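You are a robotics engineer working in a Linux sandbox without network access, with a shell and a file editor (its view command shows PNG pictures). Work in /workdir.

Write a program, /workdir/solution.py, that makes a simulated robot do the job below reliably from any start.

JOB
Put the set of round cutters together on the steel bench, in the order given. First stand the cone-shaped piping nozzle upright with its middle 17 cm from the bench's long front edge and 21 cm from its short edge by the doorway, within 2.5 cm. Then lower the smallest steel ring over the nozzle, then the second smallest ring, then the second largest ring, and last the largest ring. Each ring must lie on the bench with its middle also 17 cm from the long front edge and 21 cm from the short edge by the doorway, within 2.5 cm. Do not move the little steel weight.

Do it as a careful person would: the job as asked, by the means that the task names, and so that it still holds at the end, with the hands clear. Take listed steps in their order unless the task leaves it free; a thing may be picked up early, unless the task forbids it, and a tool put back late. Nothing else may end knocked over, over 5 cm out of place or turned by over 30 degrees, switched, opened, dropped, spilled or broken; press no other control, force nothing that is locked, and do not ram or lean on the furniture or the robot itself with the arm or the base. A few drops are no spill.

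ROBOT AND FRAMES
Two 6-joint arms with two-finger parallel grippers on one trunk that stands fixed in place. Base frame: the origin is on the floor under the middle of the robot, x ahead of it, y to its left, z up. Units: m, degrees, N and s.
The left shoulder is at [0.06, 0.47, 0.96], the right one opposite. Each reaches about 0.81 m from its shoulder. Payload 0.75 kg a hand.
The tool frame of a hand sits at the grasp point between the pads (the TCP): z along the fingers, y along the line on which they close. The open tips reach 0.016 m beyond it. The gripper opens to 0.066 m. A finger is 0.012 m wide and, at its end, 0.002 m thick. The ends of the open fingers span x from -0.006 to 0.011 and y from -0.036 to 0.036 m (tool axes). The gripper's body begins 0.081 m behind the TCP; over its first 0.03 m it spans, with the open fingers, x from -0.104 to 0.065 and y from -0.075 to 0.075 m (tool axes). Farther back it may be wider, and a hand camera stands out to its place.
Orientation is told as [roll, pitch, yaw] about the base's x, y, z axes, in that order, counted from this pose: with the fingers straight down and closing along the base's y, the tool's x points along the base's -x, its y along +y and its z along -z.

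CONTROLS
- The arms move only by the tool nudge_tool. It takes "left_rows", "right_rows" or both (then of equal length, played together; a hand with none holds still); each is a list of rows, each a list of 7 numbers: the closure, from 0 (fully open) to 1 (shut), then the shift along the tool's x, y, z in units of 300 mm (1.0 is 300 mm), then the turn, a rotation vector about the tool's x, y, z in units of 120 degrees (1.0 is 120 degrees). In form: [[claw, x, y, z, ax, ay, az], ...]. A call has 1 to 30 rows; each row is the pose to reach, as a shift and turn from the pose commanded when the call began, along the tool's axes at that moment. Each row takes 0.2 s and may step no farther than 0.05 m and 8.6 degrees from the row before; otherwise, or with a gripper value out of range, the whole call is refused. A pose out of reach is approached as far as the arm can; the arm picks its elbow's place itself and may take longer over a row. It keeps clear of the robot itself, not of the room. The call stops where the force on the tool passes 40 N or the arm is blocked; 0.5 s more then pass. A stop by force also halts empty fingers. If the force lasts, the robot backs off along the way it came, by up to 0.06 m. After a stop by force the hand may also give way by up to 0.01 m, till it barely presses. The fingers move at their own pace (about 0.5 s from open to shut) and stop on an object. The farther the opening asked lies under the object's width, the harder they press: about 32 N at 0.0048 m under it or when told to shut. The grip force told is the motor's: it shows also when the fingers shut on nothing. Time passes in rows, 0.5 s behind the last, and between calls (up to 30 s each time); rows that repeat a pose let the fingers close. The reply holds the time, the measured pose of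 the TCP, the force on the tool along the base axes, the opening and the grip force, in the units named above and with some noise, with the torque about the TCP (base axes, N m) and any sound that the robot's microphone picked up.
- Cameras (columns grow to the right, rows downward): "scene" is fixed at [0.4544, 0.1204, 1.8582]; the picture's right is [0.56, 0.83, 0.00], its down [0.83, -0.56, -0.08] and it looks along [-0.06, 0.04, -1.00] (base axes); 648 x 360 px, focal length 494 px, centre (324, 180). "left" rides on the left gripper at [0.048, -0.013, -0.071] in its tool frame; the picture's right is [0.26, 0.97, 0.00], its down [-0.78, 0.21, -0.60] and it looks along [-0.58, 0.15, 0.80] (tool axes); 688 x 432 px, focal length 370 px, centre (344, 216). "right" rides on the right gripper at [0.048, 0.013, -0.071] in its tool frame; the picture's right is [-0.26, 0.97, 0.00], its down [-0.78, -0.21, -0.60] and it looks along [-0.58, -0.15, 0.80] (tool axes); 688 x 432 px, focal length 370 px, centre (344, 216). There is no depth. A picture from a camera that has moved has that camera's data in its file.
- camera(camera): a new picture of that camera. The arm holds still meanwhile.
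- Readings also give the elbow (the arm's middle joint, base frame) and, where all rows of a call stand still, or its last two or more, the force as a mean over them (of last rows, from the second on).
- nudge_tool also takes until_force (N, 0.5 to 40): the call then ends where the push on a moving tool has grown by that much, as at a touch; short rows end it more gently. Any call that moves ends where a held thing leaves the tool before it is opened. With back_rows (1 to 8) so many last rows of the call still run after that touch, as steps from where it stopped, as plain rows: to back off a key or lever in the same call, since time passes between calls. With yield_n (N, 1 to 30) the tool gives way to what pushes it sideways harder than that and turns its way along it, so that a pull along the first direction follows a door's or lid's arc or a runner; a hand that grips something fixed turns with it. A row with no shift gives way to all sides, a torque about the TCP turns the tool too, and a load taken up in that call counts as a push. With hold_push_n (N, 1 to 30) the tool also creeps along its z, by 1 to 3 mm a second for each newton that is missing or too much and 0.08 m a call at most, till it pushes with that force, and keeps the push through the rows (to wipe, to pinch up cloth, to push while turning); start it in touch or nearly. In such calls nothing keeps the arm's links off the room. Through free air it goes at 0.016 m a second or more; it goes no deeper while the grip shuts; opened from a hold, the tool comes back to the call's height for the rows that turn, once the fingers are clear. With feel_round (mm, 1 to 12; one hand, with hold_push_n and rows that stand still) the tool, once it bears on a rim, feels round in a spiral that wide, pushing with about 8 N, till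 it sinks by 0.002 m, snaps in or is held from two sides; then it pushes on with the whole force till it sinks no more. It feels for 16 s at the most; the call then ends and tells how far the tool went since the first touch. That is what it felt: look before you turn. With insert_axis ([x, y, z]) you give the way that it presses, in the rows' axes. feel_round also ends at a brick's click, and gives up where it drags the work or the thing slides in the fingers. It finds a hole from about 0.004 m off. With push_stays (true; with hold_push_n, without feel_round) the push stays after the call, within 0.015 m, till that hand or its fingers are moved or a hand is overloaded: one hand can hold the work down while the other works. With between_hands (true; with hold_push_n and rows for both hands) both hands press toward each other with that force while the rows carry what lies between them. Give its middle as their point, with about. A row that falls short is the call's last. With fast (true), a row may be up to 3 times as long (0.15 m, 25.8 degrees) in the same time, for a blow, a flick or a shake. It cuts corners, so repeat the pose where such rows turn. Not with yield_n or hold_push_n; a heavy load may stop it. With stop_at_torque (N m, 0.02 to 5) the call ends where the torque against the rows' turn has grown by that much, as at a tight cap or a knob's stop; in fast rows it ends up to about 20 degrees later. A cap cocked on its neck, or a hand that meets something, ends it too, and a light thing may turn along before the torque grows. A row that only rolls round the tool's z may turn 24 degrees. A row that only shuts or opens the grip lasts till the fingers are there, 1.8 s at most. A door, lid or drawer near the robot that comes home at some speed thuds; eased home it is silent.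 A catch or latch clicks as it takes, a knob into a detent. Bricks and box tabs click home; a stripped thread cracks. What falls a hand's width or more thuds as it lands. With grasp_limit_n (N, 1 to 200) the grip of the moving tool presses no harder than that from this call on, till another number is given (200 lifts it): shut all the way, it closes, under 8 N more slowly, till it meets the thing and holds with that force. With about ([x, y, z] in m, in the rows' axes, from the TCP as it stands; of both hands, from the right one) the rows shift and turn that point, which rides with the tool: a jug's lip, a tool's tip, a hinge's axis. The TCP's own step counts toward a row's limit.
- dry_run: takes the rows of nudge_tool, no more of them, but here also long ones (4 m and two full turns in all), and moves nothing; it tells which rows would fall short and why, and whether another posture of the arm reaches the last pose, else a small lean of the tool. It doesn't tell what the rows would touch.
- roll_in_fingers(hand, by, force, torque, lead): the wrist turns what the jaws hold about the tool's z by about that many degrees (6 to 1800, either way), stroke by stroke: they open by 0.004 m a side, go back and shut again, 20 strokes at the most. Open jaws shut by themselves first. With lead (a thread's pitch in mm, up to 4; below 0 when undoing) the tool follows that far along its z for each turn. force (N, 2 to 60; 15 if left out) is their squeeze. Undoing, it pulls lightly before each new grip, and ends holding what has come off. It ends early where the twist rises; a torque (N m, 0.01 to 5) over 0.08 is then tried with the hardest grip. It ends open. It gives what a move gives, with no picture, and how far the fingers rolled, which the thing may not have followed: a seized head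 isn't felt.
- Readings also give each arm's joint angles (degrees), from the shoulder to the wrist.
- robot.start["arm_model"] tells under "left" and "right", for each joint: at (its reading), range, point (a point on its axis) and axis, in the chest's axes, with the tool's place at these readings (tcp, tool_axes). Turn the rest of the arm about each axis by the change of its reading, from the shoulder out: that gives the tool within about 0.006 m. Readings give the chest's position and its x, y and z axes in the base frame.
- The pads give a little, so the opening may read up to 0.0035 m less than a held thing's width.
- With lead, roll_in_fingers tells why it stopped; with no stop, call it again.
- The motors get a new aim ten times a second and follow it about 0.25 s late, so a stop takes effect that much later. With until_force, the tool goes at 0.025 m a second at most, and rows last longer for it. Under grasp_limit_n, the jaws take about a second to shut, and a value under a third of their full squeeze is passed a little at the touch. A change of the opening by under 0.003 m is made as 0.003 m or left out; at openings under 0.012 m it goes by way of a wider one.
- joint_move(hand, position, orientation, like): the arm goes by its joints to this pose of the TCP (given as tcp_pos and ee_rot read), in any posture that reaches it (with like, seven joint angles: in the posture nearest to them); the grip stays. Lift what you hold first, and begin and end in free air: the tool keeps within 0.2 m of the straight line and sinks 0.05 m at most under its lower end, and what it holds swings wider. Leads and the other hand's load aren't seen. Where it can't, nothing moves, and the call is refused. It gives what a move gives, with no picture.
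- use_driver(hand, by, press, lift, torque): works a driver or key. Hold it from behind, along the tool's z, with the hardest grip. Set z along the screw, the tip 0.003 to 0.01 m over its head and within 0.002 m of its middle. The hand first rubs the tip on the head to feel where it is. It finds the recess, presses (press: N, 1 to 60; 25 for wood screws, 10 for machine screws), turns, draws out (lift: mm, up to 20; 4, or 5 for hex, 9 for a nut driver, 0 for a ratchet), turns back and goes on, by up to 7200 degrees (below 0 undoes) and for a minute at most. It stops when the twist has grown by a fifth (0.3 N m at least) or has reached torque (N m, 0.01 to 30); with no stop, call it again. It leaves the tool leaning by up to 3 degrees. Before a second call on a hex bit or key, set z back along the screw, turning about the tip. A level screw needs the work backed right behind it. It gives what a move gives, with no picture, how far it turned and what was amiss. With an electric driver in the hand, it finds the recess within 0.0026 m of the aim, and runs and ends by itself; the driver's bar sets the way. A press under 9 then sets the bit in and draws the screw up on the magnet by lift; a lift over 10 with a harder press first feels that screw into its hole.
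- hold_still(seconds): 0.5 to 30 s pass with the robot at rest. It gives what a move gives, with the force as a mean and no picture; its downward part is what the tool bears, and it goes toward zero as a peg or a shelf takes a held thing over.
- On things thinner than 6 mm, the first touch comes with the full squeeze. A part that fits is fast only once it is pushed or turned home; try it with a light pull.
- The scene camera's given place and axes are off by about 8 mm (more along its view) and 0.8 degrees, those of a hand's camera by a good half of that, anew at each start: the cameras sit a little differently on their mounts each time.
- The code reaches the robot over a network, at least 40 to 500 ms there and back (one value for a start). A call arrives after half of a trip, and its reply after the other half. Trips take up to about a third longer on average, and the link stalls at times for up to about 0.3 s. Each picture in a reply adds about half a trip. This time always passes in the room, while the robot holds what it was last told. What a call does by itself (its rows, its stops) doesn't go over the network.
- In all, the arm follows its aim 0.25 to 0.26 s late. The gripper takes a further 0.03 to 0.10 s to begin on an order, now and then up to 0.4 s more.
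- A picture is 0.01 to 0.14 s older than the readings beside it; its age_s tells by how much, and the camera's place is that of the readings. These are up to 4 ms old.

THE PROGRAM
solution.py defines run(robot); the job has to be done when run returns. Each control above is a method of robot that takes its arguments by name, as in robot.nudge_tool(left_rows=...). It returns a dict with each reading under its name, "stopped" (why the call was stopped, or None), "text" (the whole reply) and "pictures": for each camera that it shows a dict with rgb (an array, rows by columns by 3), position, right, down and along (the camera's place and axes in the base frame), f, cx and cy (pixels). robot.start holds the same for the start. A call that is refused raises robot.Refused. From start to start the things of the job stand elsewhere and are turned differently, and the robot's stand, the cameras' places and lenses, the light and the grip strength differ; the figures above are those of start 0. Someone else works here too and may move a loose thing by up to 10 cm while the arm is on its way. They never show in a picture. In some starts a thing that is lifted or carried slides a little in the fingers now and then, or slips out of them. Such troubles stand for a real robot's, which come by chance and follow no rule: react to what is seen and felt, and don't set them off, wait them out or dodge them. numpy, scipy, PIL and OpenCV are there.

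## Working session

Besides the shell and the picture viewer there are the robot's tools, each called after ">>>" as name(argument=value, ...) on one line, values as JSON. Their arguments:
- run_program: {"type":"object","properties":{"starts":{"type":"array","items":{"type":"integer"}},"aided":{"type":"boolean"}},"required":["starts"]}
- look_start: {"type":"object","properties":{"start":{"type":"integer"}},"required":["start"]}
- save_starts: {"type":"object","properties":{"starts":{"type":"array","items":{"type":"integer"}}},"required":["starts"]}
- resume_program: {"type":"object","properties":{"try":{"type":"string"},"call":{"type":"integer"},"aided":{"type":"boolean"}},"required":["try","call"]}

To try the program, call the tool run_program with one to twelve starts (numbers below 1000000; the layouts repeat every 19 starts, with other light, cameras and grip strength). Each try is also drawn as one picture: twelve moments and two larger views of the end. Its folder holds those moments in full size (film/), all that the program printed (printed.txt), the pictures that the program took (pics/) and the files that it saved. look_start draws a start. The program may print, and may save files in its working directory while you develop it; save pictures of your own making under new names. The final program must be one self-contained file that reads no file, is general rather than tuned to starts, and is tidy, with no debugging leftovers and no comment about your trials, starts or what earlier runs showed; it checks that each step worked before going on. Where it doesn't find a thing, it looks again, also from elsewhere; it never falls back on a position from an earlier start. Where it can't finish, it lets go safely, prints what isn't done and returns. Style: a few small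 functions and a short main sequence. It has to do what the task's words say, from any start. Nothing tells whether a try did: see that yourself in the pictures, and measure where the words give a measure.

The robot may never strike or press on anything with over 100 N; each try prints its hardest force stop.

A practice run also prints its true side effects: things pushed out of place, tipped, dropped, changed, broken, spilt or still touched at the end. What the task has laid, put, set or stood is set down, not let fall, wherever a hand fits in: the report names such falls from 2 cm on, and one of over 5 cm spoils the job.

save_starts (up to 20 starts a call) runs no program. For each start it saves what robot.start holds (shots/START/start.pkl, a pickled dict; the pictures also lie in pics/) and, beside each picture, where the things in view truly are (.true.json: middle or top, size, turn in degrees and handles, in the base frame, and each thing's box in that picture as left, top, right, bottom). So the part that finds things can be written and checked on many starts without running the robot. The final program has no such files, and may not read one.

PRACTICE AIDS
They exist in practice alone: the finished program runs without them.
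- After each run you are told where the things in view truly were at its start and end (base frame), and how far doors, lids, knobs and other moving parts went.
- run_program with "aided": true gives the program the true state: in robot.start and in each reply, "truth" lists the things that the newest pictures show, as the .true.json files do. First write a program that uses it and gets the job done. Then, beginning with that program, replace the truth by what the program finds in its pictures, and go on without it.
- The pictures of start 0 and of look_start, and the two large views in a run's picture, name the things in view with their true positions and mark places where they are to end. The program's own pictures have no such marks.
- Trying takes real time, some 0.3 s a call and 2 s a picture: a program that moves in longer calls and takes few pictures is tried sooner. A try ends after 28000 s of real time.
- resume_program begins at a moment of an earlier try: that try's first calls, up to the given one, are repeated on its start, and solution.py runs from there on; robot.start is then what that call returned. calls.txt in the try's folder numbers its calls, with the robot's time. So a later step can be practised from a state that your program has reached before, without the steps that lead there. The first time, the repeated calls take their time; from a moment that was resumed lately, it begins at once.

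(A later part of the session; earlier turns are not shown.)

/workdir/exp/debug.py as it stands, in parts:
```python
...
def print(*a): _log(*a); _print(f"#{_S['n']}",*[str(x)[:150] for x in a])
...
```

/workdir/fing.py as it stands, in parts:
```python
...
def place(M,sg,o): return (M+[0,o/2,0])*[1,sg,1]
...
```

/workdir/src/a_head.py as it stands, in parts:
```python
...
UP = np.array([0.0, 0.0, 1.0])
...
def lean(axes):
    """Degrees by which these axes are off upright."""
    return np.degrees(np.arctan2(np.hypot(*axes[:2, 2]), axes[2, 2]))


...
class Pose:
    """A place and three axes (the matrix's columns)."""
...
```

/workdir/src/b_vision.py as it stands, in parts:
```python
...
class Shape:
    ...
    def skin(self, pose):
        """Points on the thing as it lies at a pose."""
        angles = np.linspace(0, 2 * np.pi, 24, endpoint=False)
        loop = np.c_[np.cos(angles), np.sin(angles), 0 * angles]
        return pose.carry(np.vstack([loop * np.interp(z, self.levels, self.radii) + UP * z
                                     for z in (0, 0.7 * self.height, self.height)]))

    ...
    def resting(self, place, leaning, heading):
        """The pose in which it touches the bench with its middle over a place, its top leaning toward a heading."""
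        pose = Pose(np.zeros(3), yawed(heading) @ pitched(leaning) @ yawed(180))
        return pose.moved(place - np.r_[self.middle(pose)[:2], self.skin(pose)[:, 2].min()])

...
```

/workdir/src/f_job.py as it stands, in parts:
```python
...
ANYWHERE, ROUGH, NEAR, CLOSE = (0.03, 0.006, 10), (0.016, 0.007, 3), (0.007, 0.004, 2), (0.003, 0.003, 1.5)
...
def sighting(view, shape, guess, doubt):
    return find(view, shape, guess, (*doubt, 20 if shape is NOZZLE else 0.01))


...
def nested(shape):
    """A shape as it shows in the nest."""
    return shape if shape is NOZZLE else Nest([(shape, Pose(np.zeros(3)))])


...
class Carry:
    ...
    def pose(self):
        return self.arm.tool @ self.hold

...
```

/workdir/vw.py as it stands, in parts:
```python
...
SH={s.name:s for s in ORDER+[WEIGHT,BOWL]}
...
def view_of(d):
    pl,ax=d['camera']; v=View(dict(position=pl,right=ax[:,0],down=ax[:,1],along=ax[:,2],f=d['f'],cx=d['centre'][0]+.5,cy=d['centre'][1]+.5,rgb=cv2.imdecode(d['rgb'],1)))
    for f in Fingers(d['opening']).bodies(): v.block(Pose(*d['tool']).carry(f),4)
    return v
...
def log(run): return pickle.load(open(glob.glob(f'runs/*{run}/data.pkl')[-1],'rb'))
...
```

```bash
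cd /workdir && cat exp/debug.py exp/stress.py util.py vw.py vz.py; diff old/src4/f_job.py src/f_job.py; ls; ls runs
```

```text
# ---- development only
import pickle, time, sys
np.set_printoptions(precision=1,suppress=True,linewidth=200)
_S=dict(joints=[],n=0,log=[],scene=[],t=time.time(),truth={},f=None)
_find,_send,_move,_look,_run,_survey,_plan=find,Arm.send,Arm.move,Arm.look,run,Job.survey,plan_move
_print=print
def _log(*a): _print(*a,file=_S['f'],flush=True)
def print(*a): _log(*a); _print(f"#{_S['n']}",*[str(x)[:150] for x in a])
def _nm(s): return getattr(s,'name',None) or 'Nest'+'+'.join(x.name[:2] for x,_ in getattr(s,'parts',[]))
def _by(k):
    f=sys._getframe(k)
    while f.f_code.co_name in('sight','sighting','<genexpr>','settle','travel','views_of'): f=f.f_back
    return f.f_code.co_name
def find(view,shape,guess,doubt,tries=8):
    r=_find(view,shape,guess,doubt,tries)
    if hasattr(view,'n'):
        g=guess.gap_to(r.pose); by=_by(2)
        if by!='seek' or r.support>.45: _log(f'   pic{view.n} {_nm(shape)} sup {r.support:.2f} share {r.share:.2f} d',g[:3]*1000,np.degrees(g[3:]),'lean %.0f'%lean(r.pose.axes),by)
        P=lambda p:(p.place,p.axes)
        _S['log'][view.n]['fits'].append(dict(shape=[(_nm(s),P(a)) for s,a in shape.parts] if isinstance(shape,Nest) else _nm(shape),guess=P(guess),doubt=doubt,pose=P(r.pose),support=r.support,share=r.share,score=r.score,screens=[(_nm(s),P(a)) for s,a in view.screens],by=by))
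        if by=='follow_nest':
            h=view.screens[-1][1]; o=shape.parts[0][0] if isinstance(shape,Nest) else shape; _log('      foot',(h.place-r.pose.carry(UP*o.height))*1000,'askew %.1f'%lean(r.pose.axes.T@h.axes))
    return r
def _note(reading):
    for o in reading.get('truth') or []:
        _S['truth']['r%d'%round(max(o['size'][:2])*1000) if o['name']=='pastry ring' else o['name']]=o
def look(self):
    v=_look(self); v.n=len(_S['log'])
    _S['log'].append(dict(rgb=cv2.imencode('.jpg',v.rgb,[1,98])[1] if 0 else cv2.imencode('.png',v.rgb)[1],camera=(v.camera.place,v.camera.axes),f=v.focal,centre=v.centre,tool=(self.tool.place,self.tool.axes),opening=self.opening,side=self.side,fits=[],truth=_S.get('last'),call=_S['n']))
    return v
def send(self,aims):
    try: _send(self,aims)
    except Trouble: _log('   STOP in',_by(3),self.reading['stopped'],self.read('wrist_force')); raise
    _note(self.reading)
def move(self,*poses,**k):
    q0=self.posture(self.told); o0=self.posture(self.aim)
    _move(self,*poses,**k); q=self.posture(self.told)
    _S['joints'].append(dict(side=self.side,q0=q0,o0=o0,q=q,o=self.posture(self.aim),w=self.posture(self.twisted(poses[-1],-1)),n=len(poses),by=sys._getframe(1).f_code.co_name,reach=apart(poses[-1].place,self.shoulder),claw=self.claw,F=self.read('wrist_force')))
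    g=poses[-1].gap_to(self.tool); R=yawed(self.heading(poses[-1].place))
    _log(f" #{_S['n']} {self.side[0]} {_by(2)} z{(poses[-1].place[2]-BENCH_Z)*1000:.0f} err",g[:3]@R*1000,'%.1f'%np.degrees(np.linalg.norm(g[3:])),'F',(self.read('wrist_force')@R).round().astype(int),'o%.1f'%(self.opening*1000))
def _surv(self):
    s=_survey(self); _S['job']=self
    _log('SURVEY goal',s.goal[:2]*1000,'nest off',(s.nest-s.goal)[:2]*1000,{r.name[:2]:(p[:2]*1000).round().astype(int).tolist() for r,p in s.rings.items()},[(p[:2]*1000).round().astype(int).tolist() for p in s.small],'t',int(time.time()-_S['t']),'call',_S['n'])
    return s
def plan_move(*a,**k):
    p=_plan(*a,**k)
    print('PLAN %s %s %+.0f/%d s%.1f%s'%(p.shape.name[:6],p.arm.side[0],p.tilt,p.side,p.strain,'' if p.nests else ' ASIDE')+(' lean %.0f>%.0f'%(lean(p.start.axes),lean(p.end.axes)) if lean(p.start.axes)>1 else ''))
    _log('   ',p.start.place*1000,p.end.place[:2]*1000,'offset',p.arm.offset*1000,'twist',np.degrees(p.arm.twist)); return p
Arm.send,Arm.move,Arm.look,Job.survey=send,move,look,_surv
def run(robot):
    _S['f']=open('log.txt','w'); robot0=robot
    class R:
        def __getattr__(self,k):
            a=getattr(robot0,k)
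            if k not in('nudge_tool','camera','joint_move','hold_still'): return a
            def call(**kw):
                _S['n']+=1; r=a(**kw)
                if k=='camera':
                    _S['last']=r.get('truth'); _note(r)
                    if kw['camera']=='scene': _S['scene'].append(r['pictures']['scene'])
                if k=='joint_move': _log('   joint_move',kw['hand'],r['stopped'],r[kw['hand']+'_joint angles'])
                return r
            return call
    try: _run(R())
    finally:
        pickle.dump(_S['log'],open('data.pkl','wb')); pickle.dump(_S['joints'],open('joints.pkl','wb'));  print('real',int(time.time()-_S['t']),'pics',len(_S['log']))

_lower=Carry.lower_over
def lower_over(self,found):
    inner=next(iter(found)); arm=self.arm
    if inner is NOZZLE: return _lower(self,found)
    self.bring_over(found[inner],inner); res=''
    across=self.plan.putting[:,1]; along=np.cross(across,UP)
    def tr(): 
        T={('r%d'%round(max(o['size'][:2])*1000)):o for o in _S['last'] or [] if o['name']=='pastry ring'}
        a,b=T.get('r'+self.shape.name[:2]),T.get('r'+inner.name[:2])
        if a and b: _log('      TRUE mid-mid',(np.array(a['centre'])-b['centre'])*1000,'seen',(self.shape.middle(self.pose)-inner.middle(found[inner]))*1000,'yaw',(a['yaw']-b['yaw'])%36,'tilt',a['tilt'],'inner',b['centre'])
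    for ex,ey,ez in ((0,0,0),(2.5,0,2),(-2.5,0,-2),(0,2.5,2),(0,-2.5,-2),(0,2.5,-2),(0,-2.5,2)):
        found=follow_nest(self.check(),found,NEAR); tr(); rim=found[inner]@Pose(inner.height*UP)
        bad=rim.moved((ex*along+ey*across+ez*UP)/1000); _log('   TRIAL',ex,ey,ez)
        with contextlib.suppress(Stopped):
            self.hook_over(bad); self.sink(self.at(bad,-0.015))
        found=follow_nest(self.check(),found,NEAR); tr(); rim2=found[inner]@Pose(inner.height*UP); foot=rim2.inverse()@self.pose
        ok=foot.place[2]<-.007 and lean(foot.axes)<7
        _log('   RESULT',ok,foot.place*1000,'lean %.1f'%lean(foot.axes),'pushed',(rim2.place-rim.place)*1000); res+='+' if ok else '-'
        arm.move(self.at(rim2,self.OVER_TIP-inner.height),pace=0.006)
    print('STRESS',self.shape.name,res)
    self.bring_over=lambda *a:None
    _lower(self,found)
Carry.lower_over=lower_over
import json,pickle,numpy as np,cv2
from PIL import Image
def load(path):
    d=json.load(open(path+'.json')); d={k:(np.array(v) if isinstance(v,list) else v) for k,v in d.items()}
    d['rgb']=np.array(Image.open(path+'.png').convert('RGB')); return d
def start(s): return pickle.load(open(f'shots/{s}/start.pkl','rb'))
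def truth(s):
    T={}
    for c in ['left','right','scene']:
        for o in json.load(open(f'shots/{s}/pics/000_{c}.true.json'))['things']:
            n=o['name']
            if n=='pastry ring': n='r%d'%round(o['size'][0]*1000)
            T[n]=o
    return T
def proj(p,X):
    d=np.asarray(X)-p['position']; z=d@p['along']
    return np.stack([p['cx']+p['f']*(d@p['right'])/z,p['cy']+p['f']*(d@p['down'])/z],-1)
def back(p,uv,z):
    uv=np.asarray(uv,float); r=p['along']+((uv[...,0:1]-p['cx'])*p['right']+(uv[...,1:2]-p['cy'])*p['down'])/p['f']
    return p['position']+r*((z-p['position'][2])/r[...,2:3])
def save(path,im,s=1):
    if s!=1: im=cv2.resize(im,None,fx=s,fy=s,interpolation=cv2.INTER_CUBIC)
    Image.fromarray(im).save(path)
def top(p,x0,x1,y0,y1,z,res):
    xs=np.arange(x1,x0,-res); ys=np.arange(y1,y0,-res)
    X=np.stack(np.meshgrid(xs,ys,indexing='ij')+(np.full((len(xs),len(ys)),z),),-1)
    uv=(proj(p,X)-0.5).astype(np.float32)
    return cv2.remap(p['rgb'],uv[...,0],uv[...,1],cv2.INTER_CUBIC)
def corner_of(b):
    a=np.radians(b['yaw']); ex=np.array([np.cos(a),np.sin(a)]); ey=np.array([-ex[1],ex[0]])
    c=np.array(b['top'][:2])-.4*ex-.77*ey; return c,ey,ex
CORN={0:(.212,.141,-45),1:(.212,.141,-45),2:(.25,.1,-90),3:(.177,.176,-45),4:(.25,.1,-90),5:(.318,-.106,-45),6:(.3,.15,-90),7:(.177,.106,-45),8:(.212,.141,-45),9:(.2,-.05,-90),10:(.248,.106,-45),11:(.283,.071,-45),12:(.212,.141,-45),13:(.2,-.1,-90),14:(.3,.15,-90),15:(.3,.05,0),16:(.283,.141,-45),17:(.248,.106,-45),18:(.283,.141,-45)}
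def layout(s):
    T={}
    for k in range(s%19,60,19): T.update(truth(k))
    x,y,a=CORN[s%19]; a=np.radians(a); ex=np.array([np.cos(a),np.sin(a),0]); ey=np.array([-ex[1],ex[0],0]); c=np.array([x,y,.9])
    return T,c,ex,ey
import sys,glob,pickle
from util import *
exec(''.join(open(f).read() for f in sorted(glob.glob('src/[a-f]_*.py'))))
SH={s.name:s for s in ORDER+[WEIGHT,BOWL]}
def shp(x): return SH[x] if isinstance(x,str) else Nest([(SH[n],Pose(*p)) for n,p in x])
def view_of(d):
    pl,ax=d['camera']; v=View(dict(position=pl,right=ax[:,0],down=ax[:,1],along=ax[:,2],f=d['f'],cx=d['centre'][0]+.5,cy=d['centre'][1]+.5,rgb=cv2.imdecode(d['rgb'],1)))
    for f in Fingers(d['opening']).bodies(): v.block(Pose(*d['tool']).carry(f),4)
    return v
def overlay(d,v=None,fits=None):
    v=v or view_of(d); im=v.rgb.copy()
    for k,f in enumerate(fits or d['fits']):
        v.screens=[(SH[n],Pose(*p)) for n,p in f['screens']]
        pts,px,n,w,vis=v.trace(shp(f['shape']),Pose(*f['pose']))
        for p,q in zip(px,vis): cv2.circle(im,tuple(int(x) for x in p+.5),1,[(0,255,0),(0,255,255),(255,255,0),(255,0,255),(255,255,255)][k%5] if q else (255,0,0),-1)
    return im
def log(run): return pickle.load(open(glob.glob(f'runs/*{run}/data.pkl')[-1],'rb'))
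if __name__=='__main__':
    L=log(sys.argv[1]); ims=[]
    for a in sys.argv[2:]:
        d=L[int(a.rstrip('r'))]; im=view_of(d).rgb.copy() if a.endswith('r') else overlay(d); cv2.putText(im,a,(5,20),0,.7,(255,255,0),2); ims.append(im)
    while len(ims)%2: ims.append(ims[0]*0)
    save('pics/a.png',np.vstack([np.hstack(ims[i:i+2]) for i in range(0,len(ims),2)]))
# zoomed crops of fits: RUN:idx[:fit] ...
from vw import *
ims=[]; C={}
for a in sys.argv[1:]:
    p=a.split(':'); L=C.setdefault(p[0],None) or log(p[0]); C[p[0]]=L; d=L[int(p[1])]; f=d['fits'][int(p[2]) if len(p)>2 else 0]; v=view_of(d)
    v.screens=[(SH[n],Pose(*q)) for n,q in f['screens']]
    pts,px,n,w,vis=v.trace(shp(f['shape']),Pose(*f['pose'])); c=(px.min(0)+px.max(0))/2; h=max(60,(px.max(0)-px.min(0)).max()*.65); s=170/h
    M=np.array([[s,0,170-s*c[0]],[0,s,170-s*c[1]]]); im=cv2.warpAffine(v.rgb,M,(340,340),flags=cv2.INTER_CUBIC); im=(255*(im/255.)**.7).astype(np.uint8); raw=im.copy()
    for q,k in zip(px,vis): cv2.circle(im,tuple(int(x+.5) for x in M@np.r_[q,1]),1,(0,255,0) if k else (255,0,0),-1)
    cv2.putText(raw,a[-12:],(5,20),0,.6,(255,255,0),2); ims.append(np.hstack([raw,im]))
while len(ims)%2: ims.append(ims[0]*0)
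save('pics/a.png',np.vstack([np.hstack(ims[i:i+2]) for i in range(0,len(ims),2)]))
15c15
< def sight(view, shape, guess, doubt, share=0.15):
---
> def sight(view, shape, guess, doubt, share=0.15, support=0.45):
18c18
<     plain = seen.support > 0.45 and seen.share > share
---
>     plain = seen.support > support and seen.share > share
91c91
<     OVER_RINGS, OVER_TIP = 0.04, NOZZLE.height + 0.014
---
>     OVER_RINGS, OVER_TIP, DIP = 0.04, NOZZLE.height + 0.014, 16
139c139,141
<         pose = self.gripped() and (sight(view, self.shape, self.pose, HELD) or sight(view, self.shape, self.pose, SLID))
---
>         poses = (sight(view, self.shape, self.pose, doubt, support=support)
>                  for doubt, support in ((HELD, 0.45), (SLID, 0.45), (HELD, 0.3)))
>         pose = self.gripped() and next(filter(None, poses), None)
145a148,160
>     def sink(self, tool):
>         """Go down to a tool pose in short steps; tells whether nothing bore the thing on the way."""
>         left, before = self.arm.tool.place[2] - tool.place[2], np.inf
>         while 0.0025 < left < before - 0.002:
>             self.arm.move(tool.moved(UP * max(0, left - 0.005)), pace=0.005)
>             left, before = self.arm.tool.place[2] - tool.place[2], left
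>         return left < 0.005
> 
>     def touch_down(self):
>         """Sink straight down till the bench bears the thing."""
>         if self.sink(self.arm.tool.moved(-0.04 * UP)):
>             raise Trouble(f'the {self.shape.name} finds no support')
> 
150c165
<         self.arm.settle(self.at(pose, 0.012), within=0.002)
---
>         self.arm.settle(self.at(pose, 0.016), within=0.002)
153,162d167
<     def touch_down(self):
<         """Sink straight down till the bench bears the thing."""
<         start = self.arm.tool
<         for _ in range(8):
<             level = self.arm.tool.place[2]
<             self.arm.move(start.moved(UP * (level - start.place[2] - 0.005)), pace=0.005)
<             if level - self.arm.tool.place[2] < 0.002:
<                 return
<         raise Trouble(f'the {self.shape.name} finds no support')
< 
169a175,187
>     def dipped(self, rim, side, out, height, degrees):
>         """The tool pose that has the ring's foot dip to one side, where it is so far outward and so high over a rim."""
>         edge = Pose(rim.place + self.shape.radius * side)
>         return edge.moved(out * side + height * UP, np.radians(degrees) * np.cross(UP, side)) @ edge.inverse() @ self.at(rim)
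> 
>     def hook_over(self, rim):
>         """Dip one side of the ring past the rim of another, draw it up to that ring's wall, and lay it level round it."""
>         arm, across = self.arm, self.plan.putting[:, 1]
>         side = min(across, -across, key=lambda way: arm.strain(self.dipped(rim.moved(-arm.offset), way, 0, 0, self.DIP)))
>         arm.move(self.dipped(rim, side, 0.003, 0.014, self.DIP), pace=0.02)
>         self.sink(self.dipped(rim, side, 0.003, -0.002, self.DIP))
>         arm.move(self.dipped(rim, side, -0.003, -0.007, self.DIP), self.dipped(rim, side, -0.004, -0.01, 0), pace=0.008)
> 
172,173c190
<         arm, inner = self.arm, next(iter(found))
<         play = self.shape.radius - inner.radius
---
>         inner = next(iter(found))
175,176c192,193
<         for count in range(8):
<             found = follow_nest(self.check(), found, CLOSE if count else NEAR)
---
>         for count in range(6):
>             found = follow_nest(self.check(), found, NEAR)
178,180c195,196
<             aside, over = apart(self.pose.place, rim.place), (self.pose.place - rim.place)[2]
<             askew = lean(rim.axes.T @ self.pose.axes)
<             if askew > 13:
---
>             foot = rim.inverse() @ self.pose
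>             if lean(foot.axes) > 13:
182c198
<             if over < -0.005 and aside < play and askew < 7:
---
>             if foot.place[2] < -0.007 and np.hypot(*foot.place[:2]) < self.shape.radius - inner.radius and lean(foot.axes) < 7:
184,188c200,205
<             arm.settle(self.at(rim, 0.006 if aside < 0.012 else self.OVER_TIP - inner.height), within=0.001)
<             if aside < 0.6 * play and over < 2.4 * play:
<                 arm.move(self.at(rim, -0.012), pace=0.006)
<                 if (self.pose.place - rim.place)[2] > -0.005:
<                     arm.move(arm.tool.moved(0.006 * UP), pace=0.006)
---
>             with contextlib.suppress(Stopped):
>                 if foot.place[2] < 0.008:
>                     self.arm.move(self.arm.tool.moved(0.02 * UP), pace=0.015)
>                 if inner is not NOZZLE:
>                     self.hook_over(rim)
>                 self.sink(self.at(rim, -0.015))
191c208
<         arm.settle(self.at(rim, 0.011 - inner.height), within=0.002, pace=0.006)
---
>         self.sink(self.at(rim, 0.011 - inner.height))
240a258,262
>     def align(self, offset):
>         """Take note of how far the arms' readings lie from what the picture from above tells."""
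>         for arm in self.arms:
>             arm.offset = offset
> 
253c275,278
<             if np.linalg.norm(seen.place - expected.place) < 0.022 and lean(expected.axes.T @ seen.axes) < LEVEL:
---
>             alike = lean(expected.axes.T @ seen.axes) < LEVEL
>             surveyed = any(np.array_equal(expected.place, place) for place in survey.places_of(shape))
>             if alike and np.linalg.norm(seen.place - expected.place) < 0.022:
>                 self.align(pose.place - expected.place if surveyed else plan.arm.offset)
255d279
<                 plan.arm.offset = pose.place - expected.place
256a281,284
>             if alike and surveyed and not self.placed and np.linalg.norm(pose.place - expected.place) < 0.055:
>                 self.align(pose.place - expected.place)
>                 self.misses.clear()
>                 raise Trouble(f'the cameras differ on the place of the {shape.name}; looking again')
267c295
<         plan.arm.offset = found[self.placed[-1]].place - survey.nest
---
>         self.align(found[self.placed[-1]].place - survey.nest)
302c330
<             fell_home = np.linalg.norm(self.plan.start.place - survey.nest) < 0.012 and lean(pose.axes) < LEVEL
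---
>             fell_home = np.linalg.norm(pose.place - self.plan.arm.offset - survey.nest) < 0.012 and lean(pose.axes) < LEVEL
__pycache__
exp
fing.py
fing2.py
fing3.py
kin.py
lib0.py
m1.py
m2.py
mk.sh
offs.py
old
park.py
pics
runs
shots
solution.py
src
start0
tf.py
th.py
th2.py
tj.py
tl.py
tn.py
tn2.py
tp.py
tp2.py
tprof.py
tq.py
tr.py
tr2.py
truth.txt
ts.py
ts2.out
ts2.py
tv.py
tvis.py
util.py
vw.py
vz.py
002_start1
003_start0
004_start0
005_start0
005_start14
005_start5
006_start0
009_start13
009_start14
009_start2
009_start23
009_start42
009_start43
009_start44
009_start47
009_start49
009_start5
009_start52
009_start6
010_start0
011_start0
011_start19
012_start0
012_start19
013_start0
013_start19
014_start0
015_start1
015_start11
015_start4
015_start9
016_start0
016_start11
017_start0
017_start10
017_start2
017_start9
018_start14
018_start2
018_start5
018_start6
019_start2
019_start9
```

```bash
cd /workdir && ls runs/018_start2 && grep -h "inspect$" runs/01[5-9]*/log.txt | awk '{print $2,$(NF-0)}' | sort | uniq -c; python - <<'E'
import re,glob,numpy as np
for by in ('inspect','read_nest'):
  R=[]
  for f in sorted(glob.glob('runs/01[789]*/log.txt')):
    first=True
    for l in open(f):
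        m=re.match(r'\s+pic(\d+) (.*) sup (\S+) share (\S+) d \[(.*?)\] \[(.*?)\] lean (\S+) (\w+)',l)
        if m and m[8]==by:
            d=[float(x) for x in m[5].split()]
            if by=='inspect' or float(m[4])>.7: print(by,f[5:16],m[1],m[2],m[3],m[4],d,m[7]) if by=='inspect' else R.append((float(m[3]),d[2]))
  if R: R=np.array(R); print(len(R),np.percentile(R[:,0],[0,5,25,50,75]),np.percentile(R[:,1],[0,5,50,95,100]))
E
```

```text
calls.txt
data.pkl
film
film.png
joints.pkl
log.txt
pics
printed.txt
solution.py
     25 44 inspect
     16 54 inspect
     27 64 inspect
     38 74 inspect
     32 nozzle inspect
inspect 017_start0/ 0 nozzle 0.74 1.00 [2.5, -5.0, 0.4] 2
inspect 017_start0/ 3 44 mm ring 0.82 1.00 [1.1, 1.5, 8.7] 3
inspect 017_start0/ 9 54 mm ring 0.72 1.00 [-5.6, -3.5, -0.0] 1
inspect 017_start0/ 16 64 mm ring 0.87 1.00 [-1.9, 1.8, -3.6] 0
inspect 017_start0/ 23 74 mm ring 0.79 1.00 [-2.2, 0.3, 2.8] 1
inspect 017_start10 0 nozzle 0.75 1.00 [0.5, -0.8, 4.9] 1
inspect 017_start10 3 44 mm ring 0.76 1.00 [-1.8, -1.3, 3.3] 3
inspect 017_start10 9 54 mm ring 0.87 1.00 [-2.3, -5.6, 2.5] 1
inspect 017_start10 16 64 mm ring 0.83 1.00 [2.0, 0.1, -4.6] 1
inspect 017_start10 28 64 mm ring 0.82 1.00 [4.3, -3.3, 0.8] 0
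inspect 017_start10 35 74 mm ring 0.84 1.00 [2.8, -6.5, 4.0] 0
inspect 017_start10 39 74 mm ring 0.79 1.00 [3.4, -1.6, 1.8] 0
inspect 017_start2/ 0 nozzle 0.79 1.00 [27.1, 6.7, 7.5] 4
inspect 017_start2/ 1 nozzle 0.72 0.92 [-9.8, -3.1, -12.1] 3
inspect 017_start2/ 4 nozzle 0.79 1.00 [23.0, 14.1, 3.8] 2
inspect 017_start2/ 5 nozzle 0.79 1.00 [-2.1, 0.1, -0.1] 0
inspect 017_start2/ 8 nozzle 0.79 1.00 [22.9, 10.3, 1.7] 0
inspect 017_start2/ 9 nozzle 0.81 1.00 [0.1, 1.3, -0.6] 0
inspect 017_start2/ 12 nozzle 0.79 1.00 [22.6, 8.2, 2.5] 0
inspect 017_start2/ 13 nozzle 0.75 1.00 [-0.2, 1.0, -0.3] 0
inspect 017_start2/ 16 nozzle 0.81 1.00 [23.6, 8.4, 2.7] 0
inspect 017_start2/ 17 nozzle 0.78 1.00 [-0.3, 0.8, -1.5] 0
inspect 017_start9/ 0 nozzle 0.74 1.00 [-1.7, 12.4, -3.7] 3
inspect 017_start9/ 3 44 mm ring 0.87 1.00 [1.0, 0.8, 2.3] 1
inspect 017_start9/ 9 54 mm ring 0.74 1.00 [-1.3, -3.5, 8.5] 1
inspect 017_start9/ 12 54 mm ring 0.76 1.00 [0.9, -3.9, 0.4] 0
inspect 017_start9/ 19 64 mm ring 0.80 1.00 [-10.4, -7.2, 0.9] 0
inspect 017_start9/ 27 74 mm ring 0.83 1.00 [-3.4, -2.0, 2.2] 0
inspect 018_start14 0 nozzle 0.73 1.00 [-4.3, -9.2, -2.1] 3
inspect 018_start14 3 nozzle 0.82 1.00 [9.0, 9.8, 2.4] 6
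inspect 018_start14 6 44 mm ring 0.90 1.00 [-2.4, 6.0, 4.2] 4
inspect 018_start14 8 44 mm ring 0.86 1.00 [6.2, -8.1, 3.7] 1
inspect 018_start14 16 54 mm ring 0.80 1.00 [-2.4, -7.9, 0.5] 2
inspect 018_start14 23 64 mm ring 0.86 1.00 [-4.6, -3.1, -12.1] 2
inspect 018_start14 30 74 mm ring 0.82 1.00 [-3.8, -0.3, 0.5] 1
inspect 018_start2/ 0 nozzle 0.81 1.00 [25.1, 7.6, 8.1] 4
inspect 018_start2/ 1 nozzle 0.78 1.00 [2.8, -1.1, -0.7] 2
inspect 018_start2/ 4 nozzle 0.82 1.00 [-8.2, 4.1, -4.1] 2
inspect 018_start2/ 7 44 mm ring 0.88 1.00 [2.2, -2.1, 2.8] 1
inspect 018_start2/ 13 54 mm ring 0.84 1.00 [-0.8, -0.2, 4.6] 1
inspect 018_start2/ 20 64 mm ring 0.87 1.00 [0.3, -1.6, -0.1] 1
inspect 018_start2/ 27 74 mm ring 0.90 1.00 [-1.0, 1.6, -1.4] 1
inspect 018_start2/ 30 74 mm ring 0.92 1.00 [3.0, -3.0, 0.7] 1
inspect 018_start2/ 44 74 mm ring 0.88 1.00 [-1.6, 3.7, -1.9] 1
inspect 018_start5/ 0 nozzle 0.73 1.00 [4.1, -12.5, 4.6] 2
inspect 018_start5/ 3 nozzle 0.81 1.00 [1.0, 7.3, -11.2] 2
inspect 018_start5/ 6 44 mm ring 0.80 0.90 [-2.1, 3.3, -1.3] 2
inspect 018_start5/ 9 44 mm ring 0.81 1.00 [-3.6, 2.3, 5.6] 1
inspect 018_start5/ 16 54 mm ring 0.86 1.00 [-3.0, -3.5, 2.4] 2
inspect 018_start5/ 22 54 mm ring 0.88 1.00 [-2.1, -1.2, -1.1] 1
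inspect 018_start5/ 28 54 mm ring 0.89 1.00 [-1.5, 0.9, -0.5] 1
inspect 018_start5/ 33 54 mm ring 0.87 1.00 [-1.5, -1.5, -0.7] 1
inspect 018_start5/ 40 64 mm ring 0.82 1.00 [-1.6, 0.9, -0.3] 0
inspect 018_start5/ 47 64 mm ring 0.83 1.00 [-2.9, -2.6, 5.3] 0
inspect 018_start5/ 50 64 mm ring 0.84 1.00 [-4.7, -3.7, -0.1] 3
inspect 018_start5/ 58 74 mm ring 0.80 1.00 [-1.8, -3.3, 8.1] 3
inspect 018_start6/ 0 nozzle 0.69 1.00 [11.5, 8.0, -2.9] 3
inspect 018_start6/ 3 44 mm ring 0.83 1.00 [7.8, 4.1, -0.6] 2
inspect 018_start6/ 9 54 mm ring 0.91 1.00 [-0.2, -1.2, 3.6] 0
inspect 018_start6/ 16 64 mm ring 0.85 1.00 [-0.7, 5.7, 4.9] 1
inspect 018_start6/ 24 74 mm ring 0.91 1.00 [-0.4, -1.2, -0.3] 0
inspect 019_start2/ 0 nozzle 0.81 1.00 [24.9, 8.0, 8.5] 4
inspect 019_start2/ 1 nozzle 0.69 1.00 [0.5, -3.3, -2.9] 1
inspect 019_start2/ 4 44 mm ring 0.90 1.00 [-4.3, 3.6, -1.5] 3
inspect 019_start2/ 10 54 mm ring 0.84 1.00 [-2.5, -0.6, 4.2] 0
inspect 019_start2/ 30 64 mm ring 0.87 1.00 [-3.0, 2.2, -2.8] 0
inspect 019_start2/ 50 74 mm ring 0.91 1.00 [-1.8, 2.0, 0.2] 0
inspect 019_start2/ 73 74 mm ring 0.50 1.00 [28.8, 4.9, -17.9] 0
inspect 019_start2/ 74 74 mm ring 0.48 1.00 [37.9, -0.3, -28.3] 2
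inspect 019_start2/ 75 74 mm ring 0.36 0.44 [25.5, -67.2, 10.8] 3
inspect 019_start2/ 76 74 mm ring 0.26 1.00 [-13.2, 15.4, 2.5] 76
inspect 019_start2/ 77 74 mm ring 0.36 0.94 [-15.6, 16.1, -22.1] 0
inspect 019_start2/ 78 74 mm ring 0.19 0.36 [5.0, -80.4, 8.5] 4
inspect 019_start2/ 79 74 mm ring 0.33 0.97 [-27.5, 42.0, 12.3] 108
inspect 019_start2/ 80 74 mm ring 0.00 0.00 [47.5, -51.5, 7.2] 2
inspect 019_start2/ 81 74 mm ring 0.21 0.93 [-42.2, -1.5, 0.3] 1
inspect 019_start2/ 82 74 mm ring 0.00 0.00 [42.4, 82.6, -1.1] 1
inspect 019_start2/ 83 74 mm ring 0.29 0.74 [-13.2, -56.2, -13.2] 80
inspect 019_start2/ 84 74 mm ring 0.24 0.47 [23.6, -30.7, 2.8] 77
inspect 019_start2/ 85 74 mm ring 0.40 0.31 [13.8, 76.4, 20.4] 40
inspect 019_start2/ 86 74 mm ring 0.23 0.90 [-8.5, 63.0, 0.3] 4
inspect 019_start2/ 87 74 mm ring 0.24 0.92 [0.3, -43.9, 15.4] 91
inspect 019_start2/ 88 74 mm ring 0.21 0.87 [-25.5, -20.7, 0.8] 21
inspect 019_start2/ 89 74 mm ring 0.22 0.90 [10.4, 17.3, -5.9] 3
inspect 019_start2/ 90 74 mm ring 0.30 1.00 [26.2, 1.8, 2.7] 84
inspect 019_start2/ 91 74 mm ring 0.21 0.50 [-18.8, -54.5, 6.9] 33
inspect 019_start2/ 92 74 mm ring 0.31 0.49 [-19.1, -48.1, 17.2] 33
inspect 019_start2/ 93 74 mm ring 0.35 0.73 [-72.2, -26.0, 3.0] 0
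inspect 019_start2/ 94 74 mm ring 0.31 0.60 [47.8, -49.5, 5.8] 99
inspect 019_start2/ 95 74 mm ring 0.27 0.61 [-30.5, -43.8, 11.5] 88
inspect 019_start9/ 0 nozzle 0.74 1.00 [-2.1, 12.0, -3.2] 3
inspect 019_start9/ 3 44 mm ring 0.87 1.00 [1.4, 1.5, 2.1] 1
inspect 019_start9/ 9 54 mm ring 0.71 1.00 [-2.9, -0.7, 8.6] 1
inspect 019_start9/ 19 54 mm ring 0.79 1.00 [-0.2, -2.3, 1.1] 1
inspect 019_start9/ 38 54 mm ring 0.87 1.00 [4.4, -5.0, -0.5] 1
inspect 019_start9/ 59 64 mm ring 0.81 1.00 [-12.2, -7.7, 2.9] 1
inspect 019_start9/ 74 64 mm ring 0.85 1.00 [1.8, -2.5, -0.4] 1
inspect 019_start9/ 88 64 mm ring 0.75 1.00 [4.3, 2.2, -11.1] 10
inspect 019_start9/ 90 64 mm ring 0.67 1.00 [15.2, 10.3, -18.6] 4
inspect 019_start9/ 91 64 mm ring 0.72 1.00 [13.5, 12.8, -12.2] 30
inspect 019_start9/ 92 64 mm ring 0.74 1.00 [16.8, -22.8, -11.4] 32
inspect 019_start9/ 93 64 mm ring 0.65 0.81 [-42.4, 5.5, 0.1] 7
inspect 019_start9/ 94 64 mm ring 0.71 1.00 [11.2, 4.6, -25.6] 2
inspect 019_start9/ 95 64 mm ring 0.58 1.00 [31.6, 30.5, -21.8] 30
inspect 019_start9/ 96 64 mm ring 0.68 1.00 [-0.2, 1.9, -1.5] 3
inspect 019_start9/ 97 74 mm ring 0.81 0.96 [-11.1, -2.9, 7.0] 1
inspect 019_start9/ 113 74 mm ring 0.84 1.00 [-12.6, -6.4, 4.3] 1
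inspect 019_start9/ 121 74 mm ring 0.67 1.00 [24.4, 12.6, -1.6] 5
204 [0.22   0.62   0.68   0.78   0.8725] [-13.8    -4.185   0.      1.2     3.8  ]
```

```bash
cd /workdir && cat > tk.py <<'E'
# nested vs other hypotheses for the outermost ring in nest pictures
from vw import *
import time
def hyp(v,shape,place):
    t=time.time()
    out=[('nest',sighting(v,nested(shape),Pose(place),ROUGH)),('nestA',sighting(v,nested(shape),Pose(place),ANYWHERE)),('flat',sighting(v,shape,Pose(place),ANYWHERE)),('top',sighting(v,shape,Pose(place+.028*UP),ANYWHERE))]
    for l in shape.leanings:
        out.append(('l%d'%l,max((sighting(v,shape,shape.resting(place,l,h),ANYWHERE) for h in range(0,360,30)),key=lambda s:s.score)))
    return ' | '.join('%s %.2f/%.2f z%+.0f l%.0f'%(n,s.score,s.support,(shape.skin(s.pose)[:,2].min()-place[2])*1000,lean(s.pose.axes)) for n,s in out)+' t%.0f'%(time.time()-t)
for run in sys.argv[1:]:
    L=log(run)
    for i,d in enumerate(L):
        if not d['fits']: continue
        f=d['fits'][0]
        if f['shape']=='nozzle': continue
        if f['by']=='read_nest' or (f['by']=='inspect' and run=='019_start9' and (88<=i<=96 or i>120)):
            shape=SH[f['shape'] if isinstance(f['shape'],str) else f['shape'][0][0]]
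            print(run,i,f['by'][:4],shape.name[:2],hyp(view_of(d),shape,f['guess'][0]),flush=True)
E
export OMP_NUM_THREADS=1 OPENBLAS_NUM_THREADS=1; (python tk.py 019_start9 018_start6 > /tmp/k1.txt &  python tk.py 018_start5 018_start2 018_start14 017_start0 > /tmp/k2.txt; wait); cat /tmp/k1.txt /tmp/k2.txt
```

```text
019_start9 10 read 44 nest 0.46/0.76 z-1 l0 | nestA 0.45/0.75 z-1 l0 | flat 0.45/0.75 z-1 l0 | top 0.37/0.77 z-1 l0 | l25 0.44/0.78 z-2 l0 | l90 0.28/0.62 z-20 l113 t12
019_start9 20 read 44 nest 0.47/0.77 z-2 l0 | nestA 0.46/0.76 z-2 l0 | flat 0.46/0.76 z-2 l0 | top 0.37/0.76 z-1 l0 | l25 0.45/0.78 z-2 l0 | l90 0.28/0.59 z-9 l97 t12
019_start9 39 read 44 nest 0.54/0.84 z-1 l0 | nestA 0.54/0.84 z-1 l0 | flat 0.54/0.84 z-1 l0 | top 0.44/0.83 z-1 l0 | l25 0.50/0.84 z-1 l0 | l90 0.21/0.51 z-4 l91 t11
019_start9 60 read 54 nest 0.54/0.84 z-2 l1 | nestA 0.52/0.83 z-10 l11 | flat 0.51/0.84 z-12 l22 | top 0.40/0.82 z-12 l23 | l25 0.49/0.84 z-12 l22 | l90 0.29/0.64 z-21 l80 t10
019_start9 75 read 54 nest 0.50/0.80 z-5 l2 | nestA 0.48/0.81 z-5 l5 | flat 0.53/0.83 z-3 l9 | top 0.45/0.83 z-3 l9 | l25 0.49/0.81 z-3 l9 | l90 0.26/0.56 z-8 l95 t9
019_start9 88 insp 64 nest 0.47/0.80 z-16 l8 | nestA 0.50/0.82 z-15 l11 | flat 0.50/0.83 z-18 l19 | top 0.33/0.77 z-13 l17 | l25 0.48/0.83 z-18 l21 | l90 0.29/0.65 z-29 l109 t11
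019_start9 90 insp 64 nest 0.44/0.79 z-12 l10 | nestA 0.48/0.79 z-12 l10 | flat 0.36/0.77 z-40 l22 | top 0.20/0.62 z-12 l16 | l25 0.34/0.69 z-23 l38 | l90 0.27/0.62 z-27 l103 t11
019_start9 91 insp 64 nest 0.44/0.82 z-32 l2 | nestA 0.41/0.81 z-31 l3 | flat 0.28/0.73 z-37 l32 | top 0.29/0.63 z+2 l15 | l25 0.34/0.65 z-12 l32 | l90 0.33/0.67 z-13 l114 t11
019_start9 92 insp 64 nest 0.50/0.82 z-10 l4 | nestA 0.52/0.83 z-10 l4 | flat 0.41/0.77 z-25 l28 | top 0.39/0.76 z-4 l27 | l25 0.47/0.79 z-18 l38 | l90 0.36/0.75 z-13 l135 t10
019_start9 93 insp 64 nest 0.30/0.68 z-7 l7 | nestA 0.39/0.74 z-8 l11 | flat 0.30/0.65 z-8 l11 | top 0.15/0.55 z+1 l11 | l25 0.30/0.72 z-23 l31 | l90 0.26/0.60 z-5 l90 t12
019_start9 94 insp 64 nest 0.52/0.88 z-28 l4 | nestA 0.51/0.88 z-26 l3 | flat 0.43/0.81 z-33 l35 | top 0.25/0.58 z+4 l14 | l25 0.42/0.81 z-31 l34 | l90 0.24/0.56 z-13 l93 t12
019_start9 95 insp 64 nest 0.44/0.76 z-2 l5 | nestA 0.45/0.75 z-2 l5 | flat 0.34/0.64 z-2 l5 | top 0.29/0.66 z+0 l5 | l25 0.33/0.66 z-2 l7 | l90 0.21/0.55 z-21 l95 t12
019_start9 96 insp 64 nest 0.57/0.90 z-20 l2 | nestA 0.57/0.91 z-20 l2 | flat 0.48/0.83 z-20 l33 | top 0.35/0.73 z-7 l26 | l25 0.50/0.82 z-18 l36 | l90 0.28/0.63 z-24 l107 t13
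019_start9 98 read 64 nest 0.52/0.83 z-7 l1 | nestA 0.53/0.84 z-7 l1 | flat 0.47/0.81 z-24 l29 | top 0.34/0.77 z-16 l26 | l25 0.49/0.83 z-20 l28 | l90 0.26/0.62 z-25 l98 t12
019_start9 114 read 64 nest 0.54/0.85 z-10 l0 | nestA 0.52/0.83 z-13 l14 | flat 0.54/0.85 z-7 l9 | top 0.41/0.82 z-8 l13 | l25 0.52/0.87 z-7 l9 | l90 0.26/0.60 z-17 l86 t11
019_start9 121 insp 74 nest 0.41/0.73 z-17 l2 | nestA 0.40/0.72 z-12 l15 | flat 0.39/0.70 z-13 l12 | top 0.51/0.85 z+5 l28 | l25 0.53/0.85 z+5 l28 | l90 0.33/0.67 z-5 l62 t11
019_start9 122 read 74 nest 0.40/0.73 z-3 l8 | nestA 0.39/0.69 z-4 l8 | flat 0.41/0.72 z-16 l9 | top 0.44/0.77 z+4 l25 | l25 0.51/0.82 z+6 l24 | l90 0.30/0.65 z-8 l122 t11
019_start9 123 read 74 nest 0.39/0.73 z-5 l7 | nestA 0.40/0.73 z-4 l8 | flat 0.38/0.71 z-22 l8 | top 0.46/0.80 z+6 l24 | l25 0.51/0.82 z+6 l24 | l90 0.28/0.63 z-8 l123 t12
019_start9 124 read 74 nest 0.39/0.71 z-10 l5 | nestA 0.43/0.74 z-11 l10 | flat 0.37/0.70 z-22 l12 | top 0.50/0.84 z+2 l24 | l25 0.53/0.83 z+3 l24 | l90 0.35/0.68 z-11 l119 t13
019_start9 125 read 74 nest 0.34/0.72 z-32 l2 | nestA 0.38/0.81 z-40 l10 | flat 0.40/0.71 z-13 l9 | top 0.43/0.79 z+2 l26 | l25 0.49/0.82 z+6 l24 | l90 0.25/0.60 z-6 l120 t12
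019_start9 126 read 74 nest 0.38/0.75 z-29 l5 | nestA 0.40/0.79 z-33 l11 | flat 0.37/0.71 z-23 l8 | top 0.38/0.72 z+10 l15 | l25 0.40/0.73 z+8 l15 | l90 0.23/0.57 z-18 l101 t13
019_start9 127 read 74 nest 0.42/0.75 z-19 l3 | nestA 0.42/0.75 z-22 l10 | flat 0.39/0.76 z-28 l15 | top 0.42/0.76 z+11 l26 | l25 0.44/0.77 z+11 l26 | l90 0.26/0.58 z-15 l112 t12
019_start9 128 read 74 nest 0.45/0.79 z+7 l6 | nestA 0.47/0.78 z-0 l8 | flat 0.44/0.76 z-17 l8 | top 0.48/0.80 z+9 l23 | l25 0.46/0.77 z+2 l24 | l90 0.33/0.69 z-0 l55 t11
019_start9 129 read 74 nest 0.39/0.71 z-3 l5 | nestA 0.38/0.72 z-8 l12 | flat 0.40/0.70 z-6 l5 | top 0.51/0.84 z+10 l24 | l25 0.52/0.83 z+9 l24 | l90 0.32/0.67 z-4 l62 t12
019_start9 130 read 74 nest 0.39/0.78 z-33 l4 | nestA 0.38/0.77 z-35 l10 | flat 0.39/0.70 z-15 l16 | top 0.37/0.71 z+7 l15 | l25 0.44/0.78 z+7 l25 | l90 0.24/0.60 z-4 l62 t12
018_start6 10 read 44 nest 0.57/0.87 z+1 l0 | nestA 0.57/0.87 z+1 l0 | flat 0.57/0.87 z+1 l0 | top 0.49/0.87 z+2 l0 | l25 0.56/0.89 z+1 l0 | l90 0.22/0.55 z-16 l108 t11
018_start6 17 read 54 nest 0.60/0.90 z-4 l0 | nestA 0.53/0.84 z-13 l12 | flat 0.61/0.91 z-4 l3 | top 0.51/0.91 z-4 l3 | l25 0.58/0.92 z-4 l3 | l90 0.25/0.60 z-22 l117 t11
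018_start6 25 read 64 nest 0.56/0.86 z-2 l2 | nestA 0.53/0.84 z-14 l9 | flat 0.57/0.88 z-4 l6 | top 0.47/0.86 z-3 l6 | l25 0.55/0.90 z-5 l6 | l90 0.23/0.56 z-14 l92 t11
018_start6 31 read 74 nest 0.56/0.87 z-3 l3 | nestA 0.58/0.89 z-4 l5 | flat 0.51/0.82 z-8 l11 | top 0.43/0.82 z-5 l7 | l25 0.50/0.84 z-6 l9 | l90 0.22/0.56 z-24 l108 t12
018_start5 17 read 44 nest 0.56/0.86 z+1 l2 | nestA 0.56/0.86 z+1 l2 | flat 0.56/0.86 z+1 l2 | top 0.48/0.86 z+1 l2 | l25 0.55/0.88 z+1 l2 | l90 0.20/0.51 z-4 l89 t12
018_start5 23 read 44 nest 0.58/0.88 z+0 l1 | nestA 0.58/0.88 z+0 l1 | flat 0.58/0.88 z+0 l1 | top 0.50/0.88 z+1 l1 | l25 0.56/0.89 z+0 l1 | l90 0.21/0.52 z-5 l93 t11
018_start5 29 read 44 nest 0.57/0.87 z+0 l0 | nestA 0.57/0.87 z+0 l0 | flat 0.57/0.87 z+0 l0 | top 0.48/0.86 z+1 l0 | l25 0.56/0.90 z+0 l0 | l90 0.17/0.50 z-18 l112 t11
018_start5 34 read 44 nest 0.54/0.84 z+0 l1 | nestA 0.54/0.84 z+0 l1 | flat 0.54/0.84 z+0 l1 | top 0.45/0.84 z+1 l1 | l25 0.51/0.85 z+0 l1 | l90 0.26/0.65 z+6 l70 t11
018_start5 41 read 54 nest 0.60/0.90 z-0 l0 | nestA 0.60/0.90 z-0 l0 | flat 0.56/0.87 z-8 l13 | top 0.46/0.87 z-8 l13 | l25 0.55/0.89 z-9 l13 | l90 0.24/0.58 z-21 l103 t10
018_start5 48 read 54 nest 0.58/0.88 z-1 l0 | nestA 0.58/0.88 z-1 l0 | flat 0.56/0.86 z-8 l13 | top 0.45/0.86 z-8 l13 | l25 0.55/0.88 z-8 l13 | l90 0.26/0.60 z-23 l104 t10
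018_start5 51 read 54 nest 0.48/0.80 z-12 l4 | nestA 0.59/0.89 z-0 l2 | flat 0.56/0.88 z-10 l16 | top 0.43/0.83 z-7 l16 | l25 0.56/0.90 z-13 l17 | l90 0.25/0.61 z-23 l109 t11
018_start5 59 read 64 nest 0.58/0.88 z-0 l1 | nestA 0.59/0.89 z-3 l4 | flat 0.49/0.79 z-7 l5 | top 0.40/0.82 z-12 l19 | l25 0.55/0.87 z-10 l19 | l90 0.23/0.57 z-23 l108 t12
018_start5 66 read 74 nest 0.61/0.95 z-23 l0 | nestA 0.58/0.88 z-3 l3 | flat 0.52/0.82 z-0 l0 | top 0.43/0.82 z-0 l0 | l25 0.49/0.81 z-17 l30 | l90 0.20/0.55 z-20 l83 t11
018_start2 14 read 44 nest 0.52/0.82 z+1 l0 | nestA 0.52/0.82 z+2 l0 | flat 0.52/0.82 z+2 l0 | top 0.47/0.84 z+2 l1 | l25 0.52/0.86 z+2 l0 | l90 0.26/0.62 z-25 l120 t13
018_start2 21 read 54 nest 0.56/0.86 z-0 l1 | nestA 0.57/0.87 z+2 l3 | flat 0.58/0.88 z-1 l8 | top 0.51/0.88 z-1 l8 | l25 0.57/0.89 z-1 l8 | l90 0.27/0.58 z-6 l89 t11
018_start2 28 read 64 nest 0.56/0.86 z+1 l1 | nestA 0.57/0.88 z-2 l7 | flat 0.57/0.87 z-2 l7 | top 0.49/0.87 z-2 l7 | l25 0.55/0.88 z-2 l7 | l90 0.28/0.61 z-14 l84 t12
018_start2 31 read 64 nest 0.59/0.89 z-1 l2 | nestA 0.59/0.90 z-3 l5 | flat 0.59/0.89 z-3 l5 | top 0.51/0.89 z-2 l5 | l25 0.57/0.91 z-2 l5 | l90 0.25/0.59 z-23 l110 t11
018_start2 45 read 64 nest 0.54/0.85 z-1 l4 | nestA 0.57/0.87 z-1 l5 | flat 0.54/0.84 z-2 l7 | top 0.46/0.84 z-3 l10 | l25 0.52/0.84 z-3 l10 | l90 0.26/0.58 z-15 l98 t11
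018_start2 51 read 74 nest 0.59/0.89 z-2 l0 | nestA 0.58/0.89 z-4 l3 | flat 0.52/0.82 z-5 l4 | top 0.44/0.84 z-8 l12 | l25 0.52/0.85 z-8 l13 | l90 0.30/0.75 z+4 l87 t13
018_start14 17 read 44 nest 0.47/0.77 z+0 l0 | nestA 0.47/0.77 z+0 l0 | flat 0.47/0.77 z+0 l0 | top 0.39/0.77 z+1 l0 | l25 0.45/0.79 z+0 l0 | l90 0.22/0.57 z-25 l120 t12
018_start14 24 read 54 nest 0.62/0.93 z+4 l1 | nestA 0.62/0.92 z+4 l1 | flat 0.58/0.89 z-1 l12 | top 0.53/0.89 z-1 l12 | l25 0.60/0.91 z-1 l12 | l90 0.27/0.60 z-18 l111 t10
018_start14 31 read 64 nest 0.63/0.93 z-2 l1 | nestA 0.63/0.93 z-3 l1 | flat 0.55/0.86 z-14 l16 | top 0.47/0.87 z-10 l18 | l25 0.57/0.90 z-10 l17 | l90 0.21/0.58 z-27 l114 t12
018_start14 40 read 74 nest 0.61/0.95 z-24 l0 | nestA 0.65/0.95 z-0 l1 | flat 0.55/0.85 z-10 l10 | top 0.42/0.83 z-10 l12 | l25 0.50/0.86 z-1 l1 | l90 0.37/0.94 z+1 l65 t13
017_start0 10 read 44 nest 0.47/0.77 z-0 l1 | nestA 0.46/0.76 z-0 l1 | flat 0.46/0.76 z-0 l1 | top 0.38/0.76 z+1 l0 | l25 0.42/0.76 z-0 l1 | l90 0.24/0.57 z-21 l102 t12
017_start0 17 read 54 nest 0.52/0.82 z+0 l0 | nestA 0.47/0.78 z-13 l15 | flat 0.54/0.84 z-2 l5 | top 0.47/0.84 z-0 l4 | l25 0.51/0.84 z+1 l5 | l90 0.22/0.57 z-24 l110 t10
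017_start0 24 read 64 nest 0.54/0.84 z+1 l1 | nestA 0.45/0.78 z-11 l16 | flat 0.55/0.85 z-2 l6 | top 0.47/0.85 z-2 l7 | l25 0.52/0.85 z-3 l10 | l90 0.20/0.53 z-18 l92 t13
017_start0 30 read 74 nest 0.56/0.92 z-27 l2 | nestA 0.56/0.86 z-4 l4 | flat 0.52/0.82 z-10 l9 | top 0.40/0.79 z-7 l12 | l25 0.47/0.81 z-11 l12 | l90 0.20/0.56 z-23 l120 t14
```

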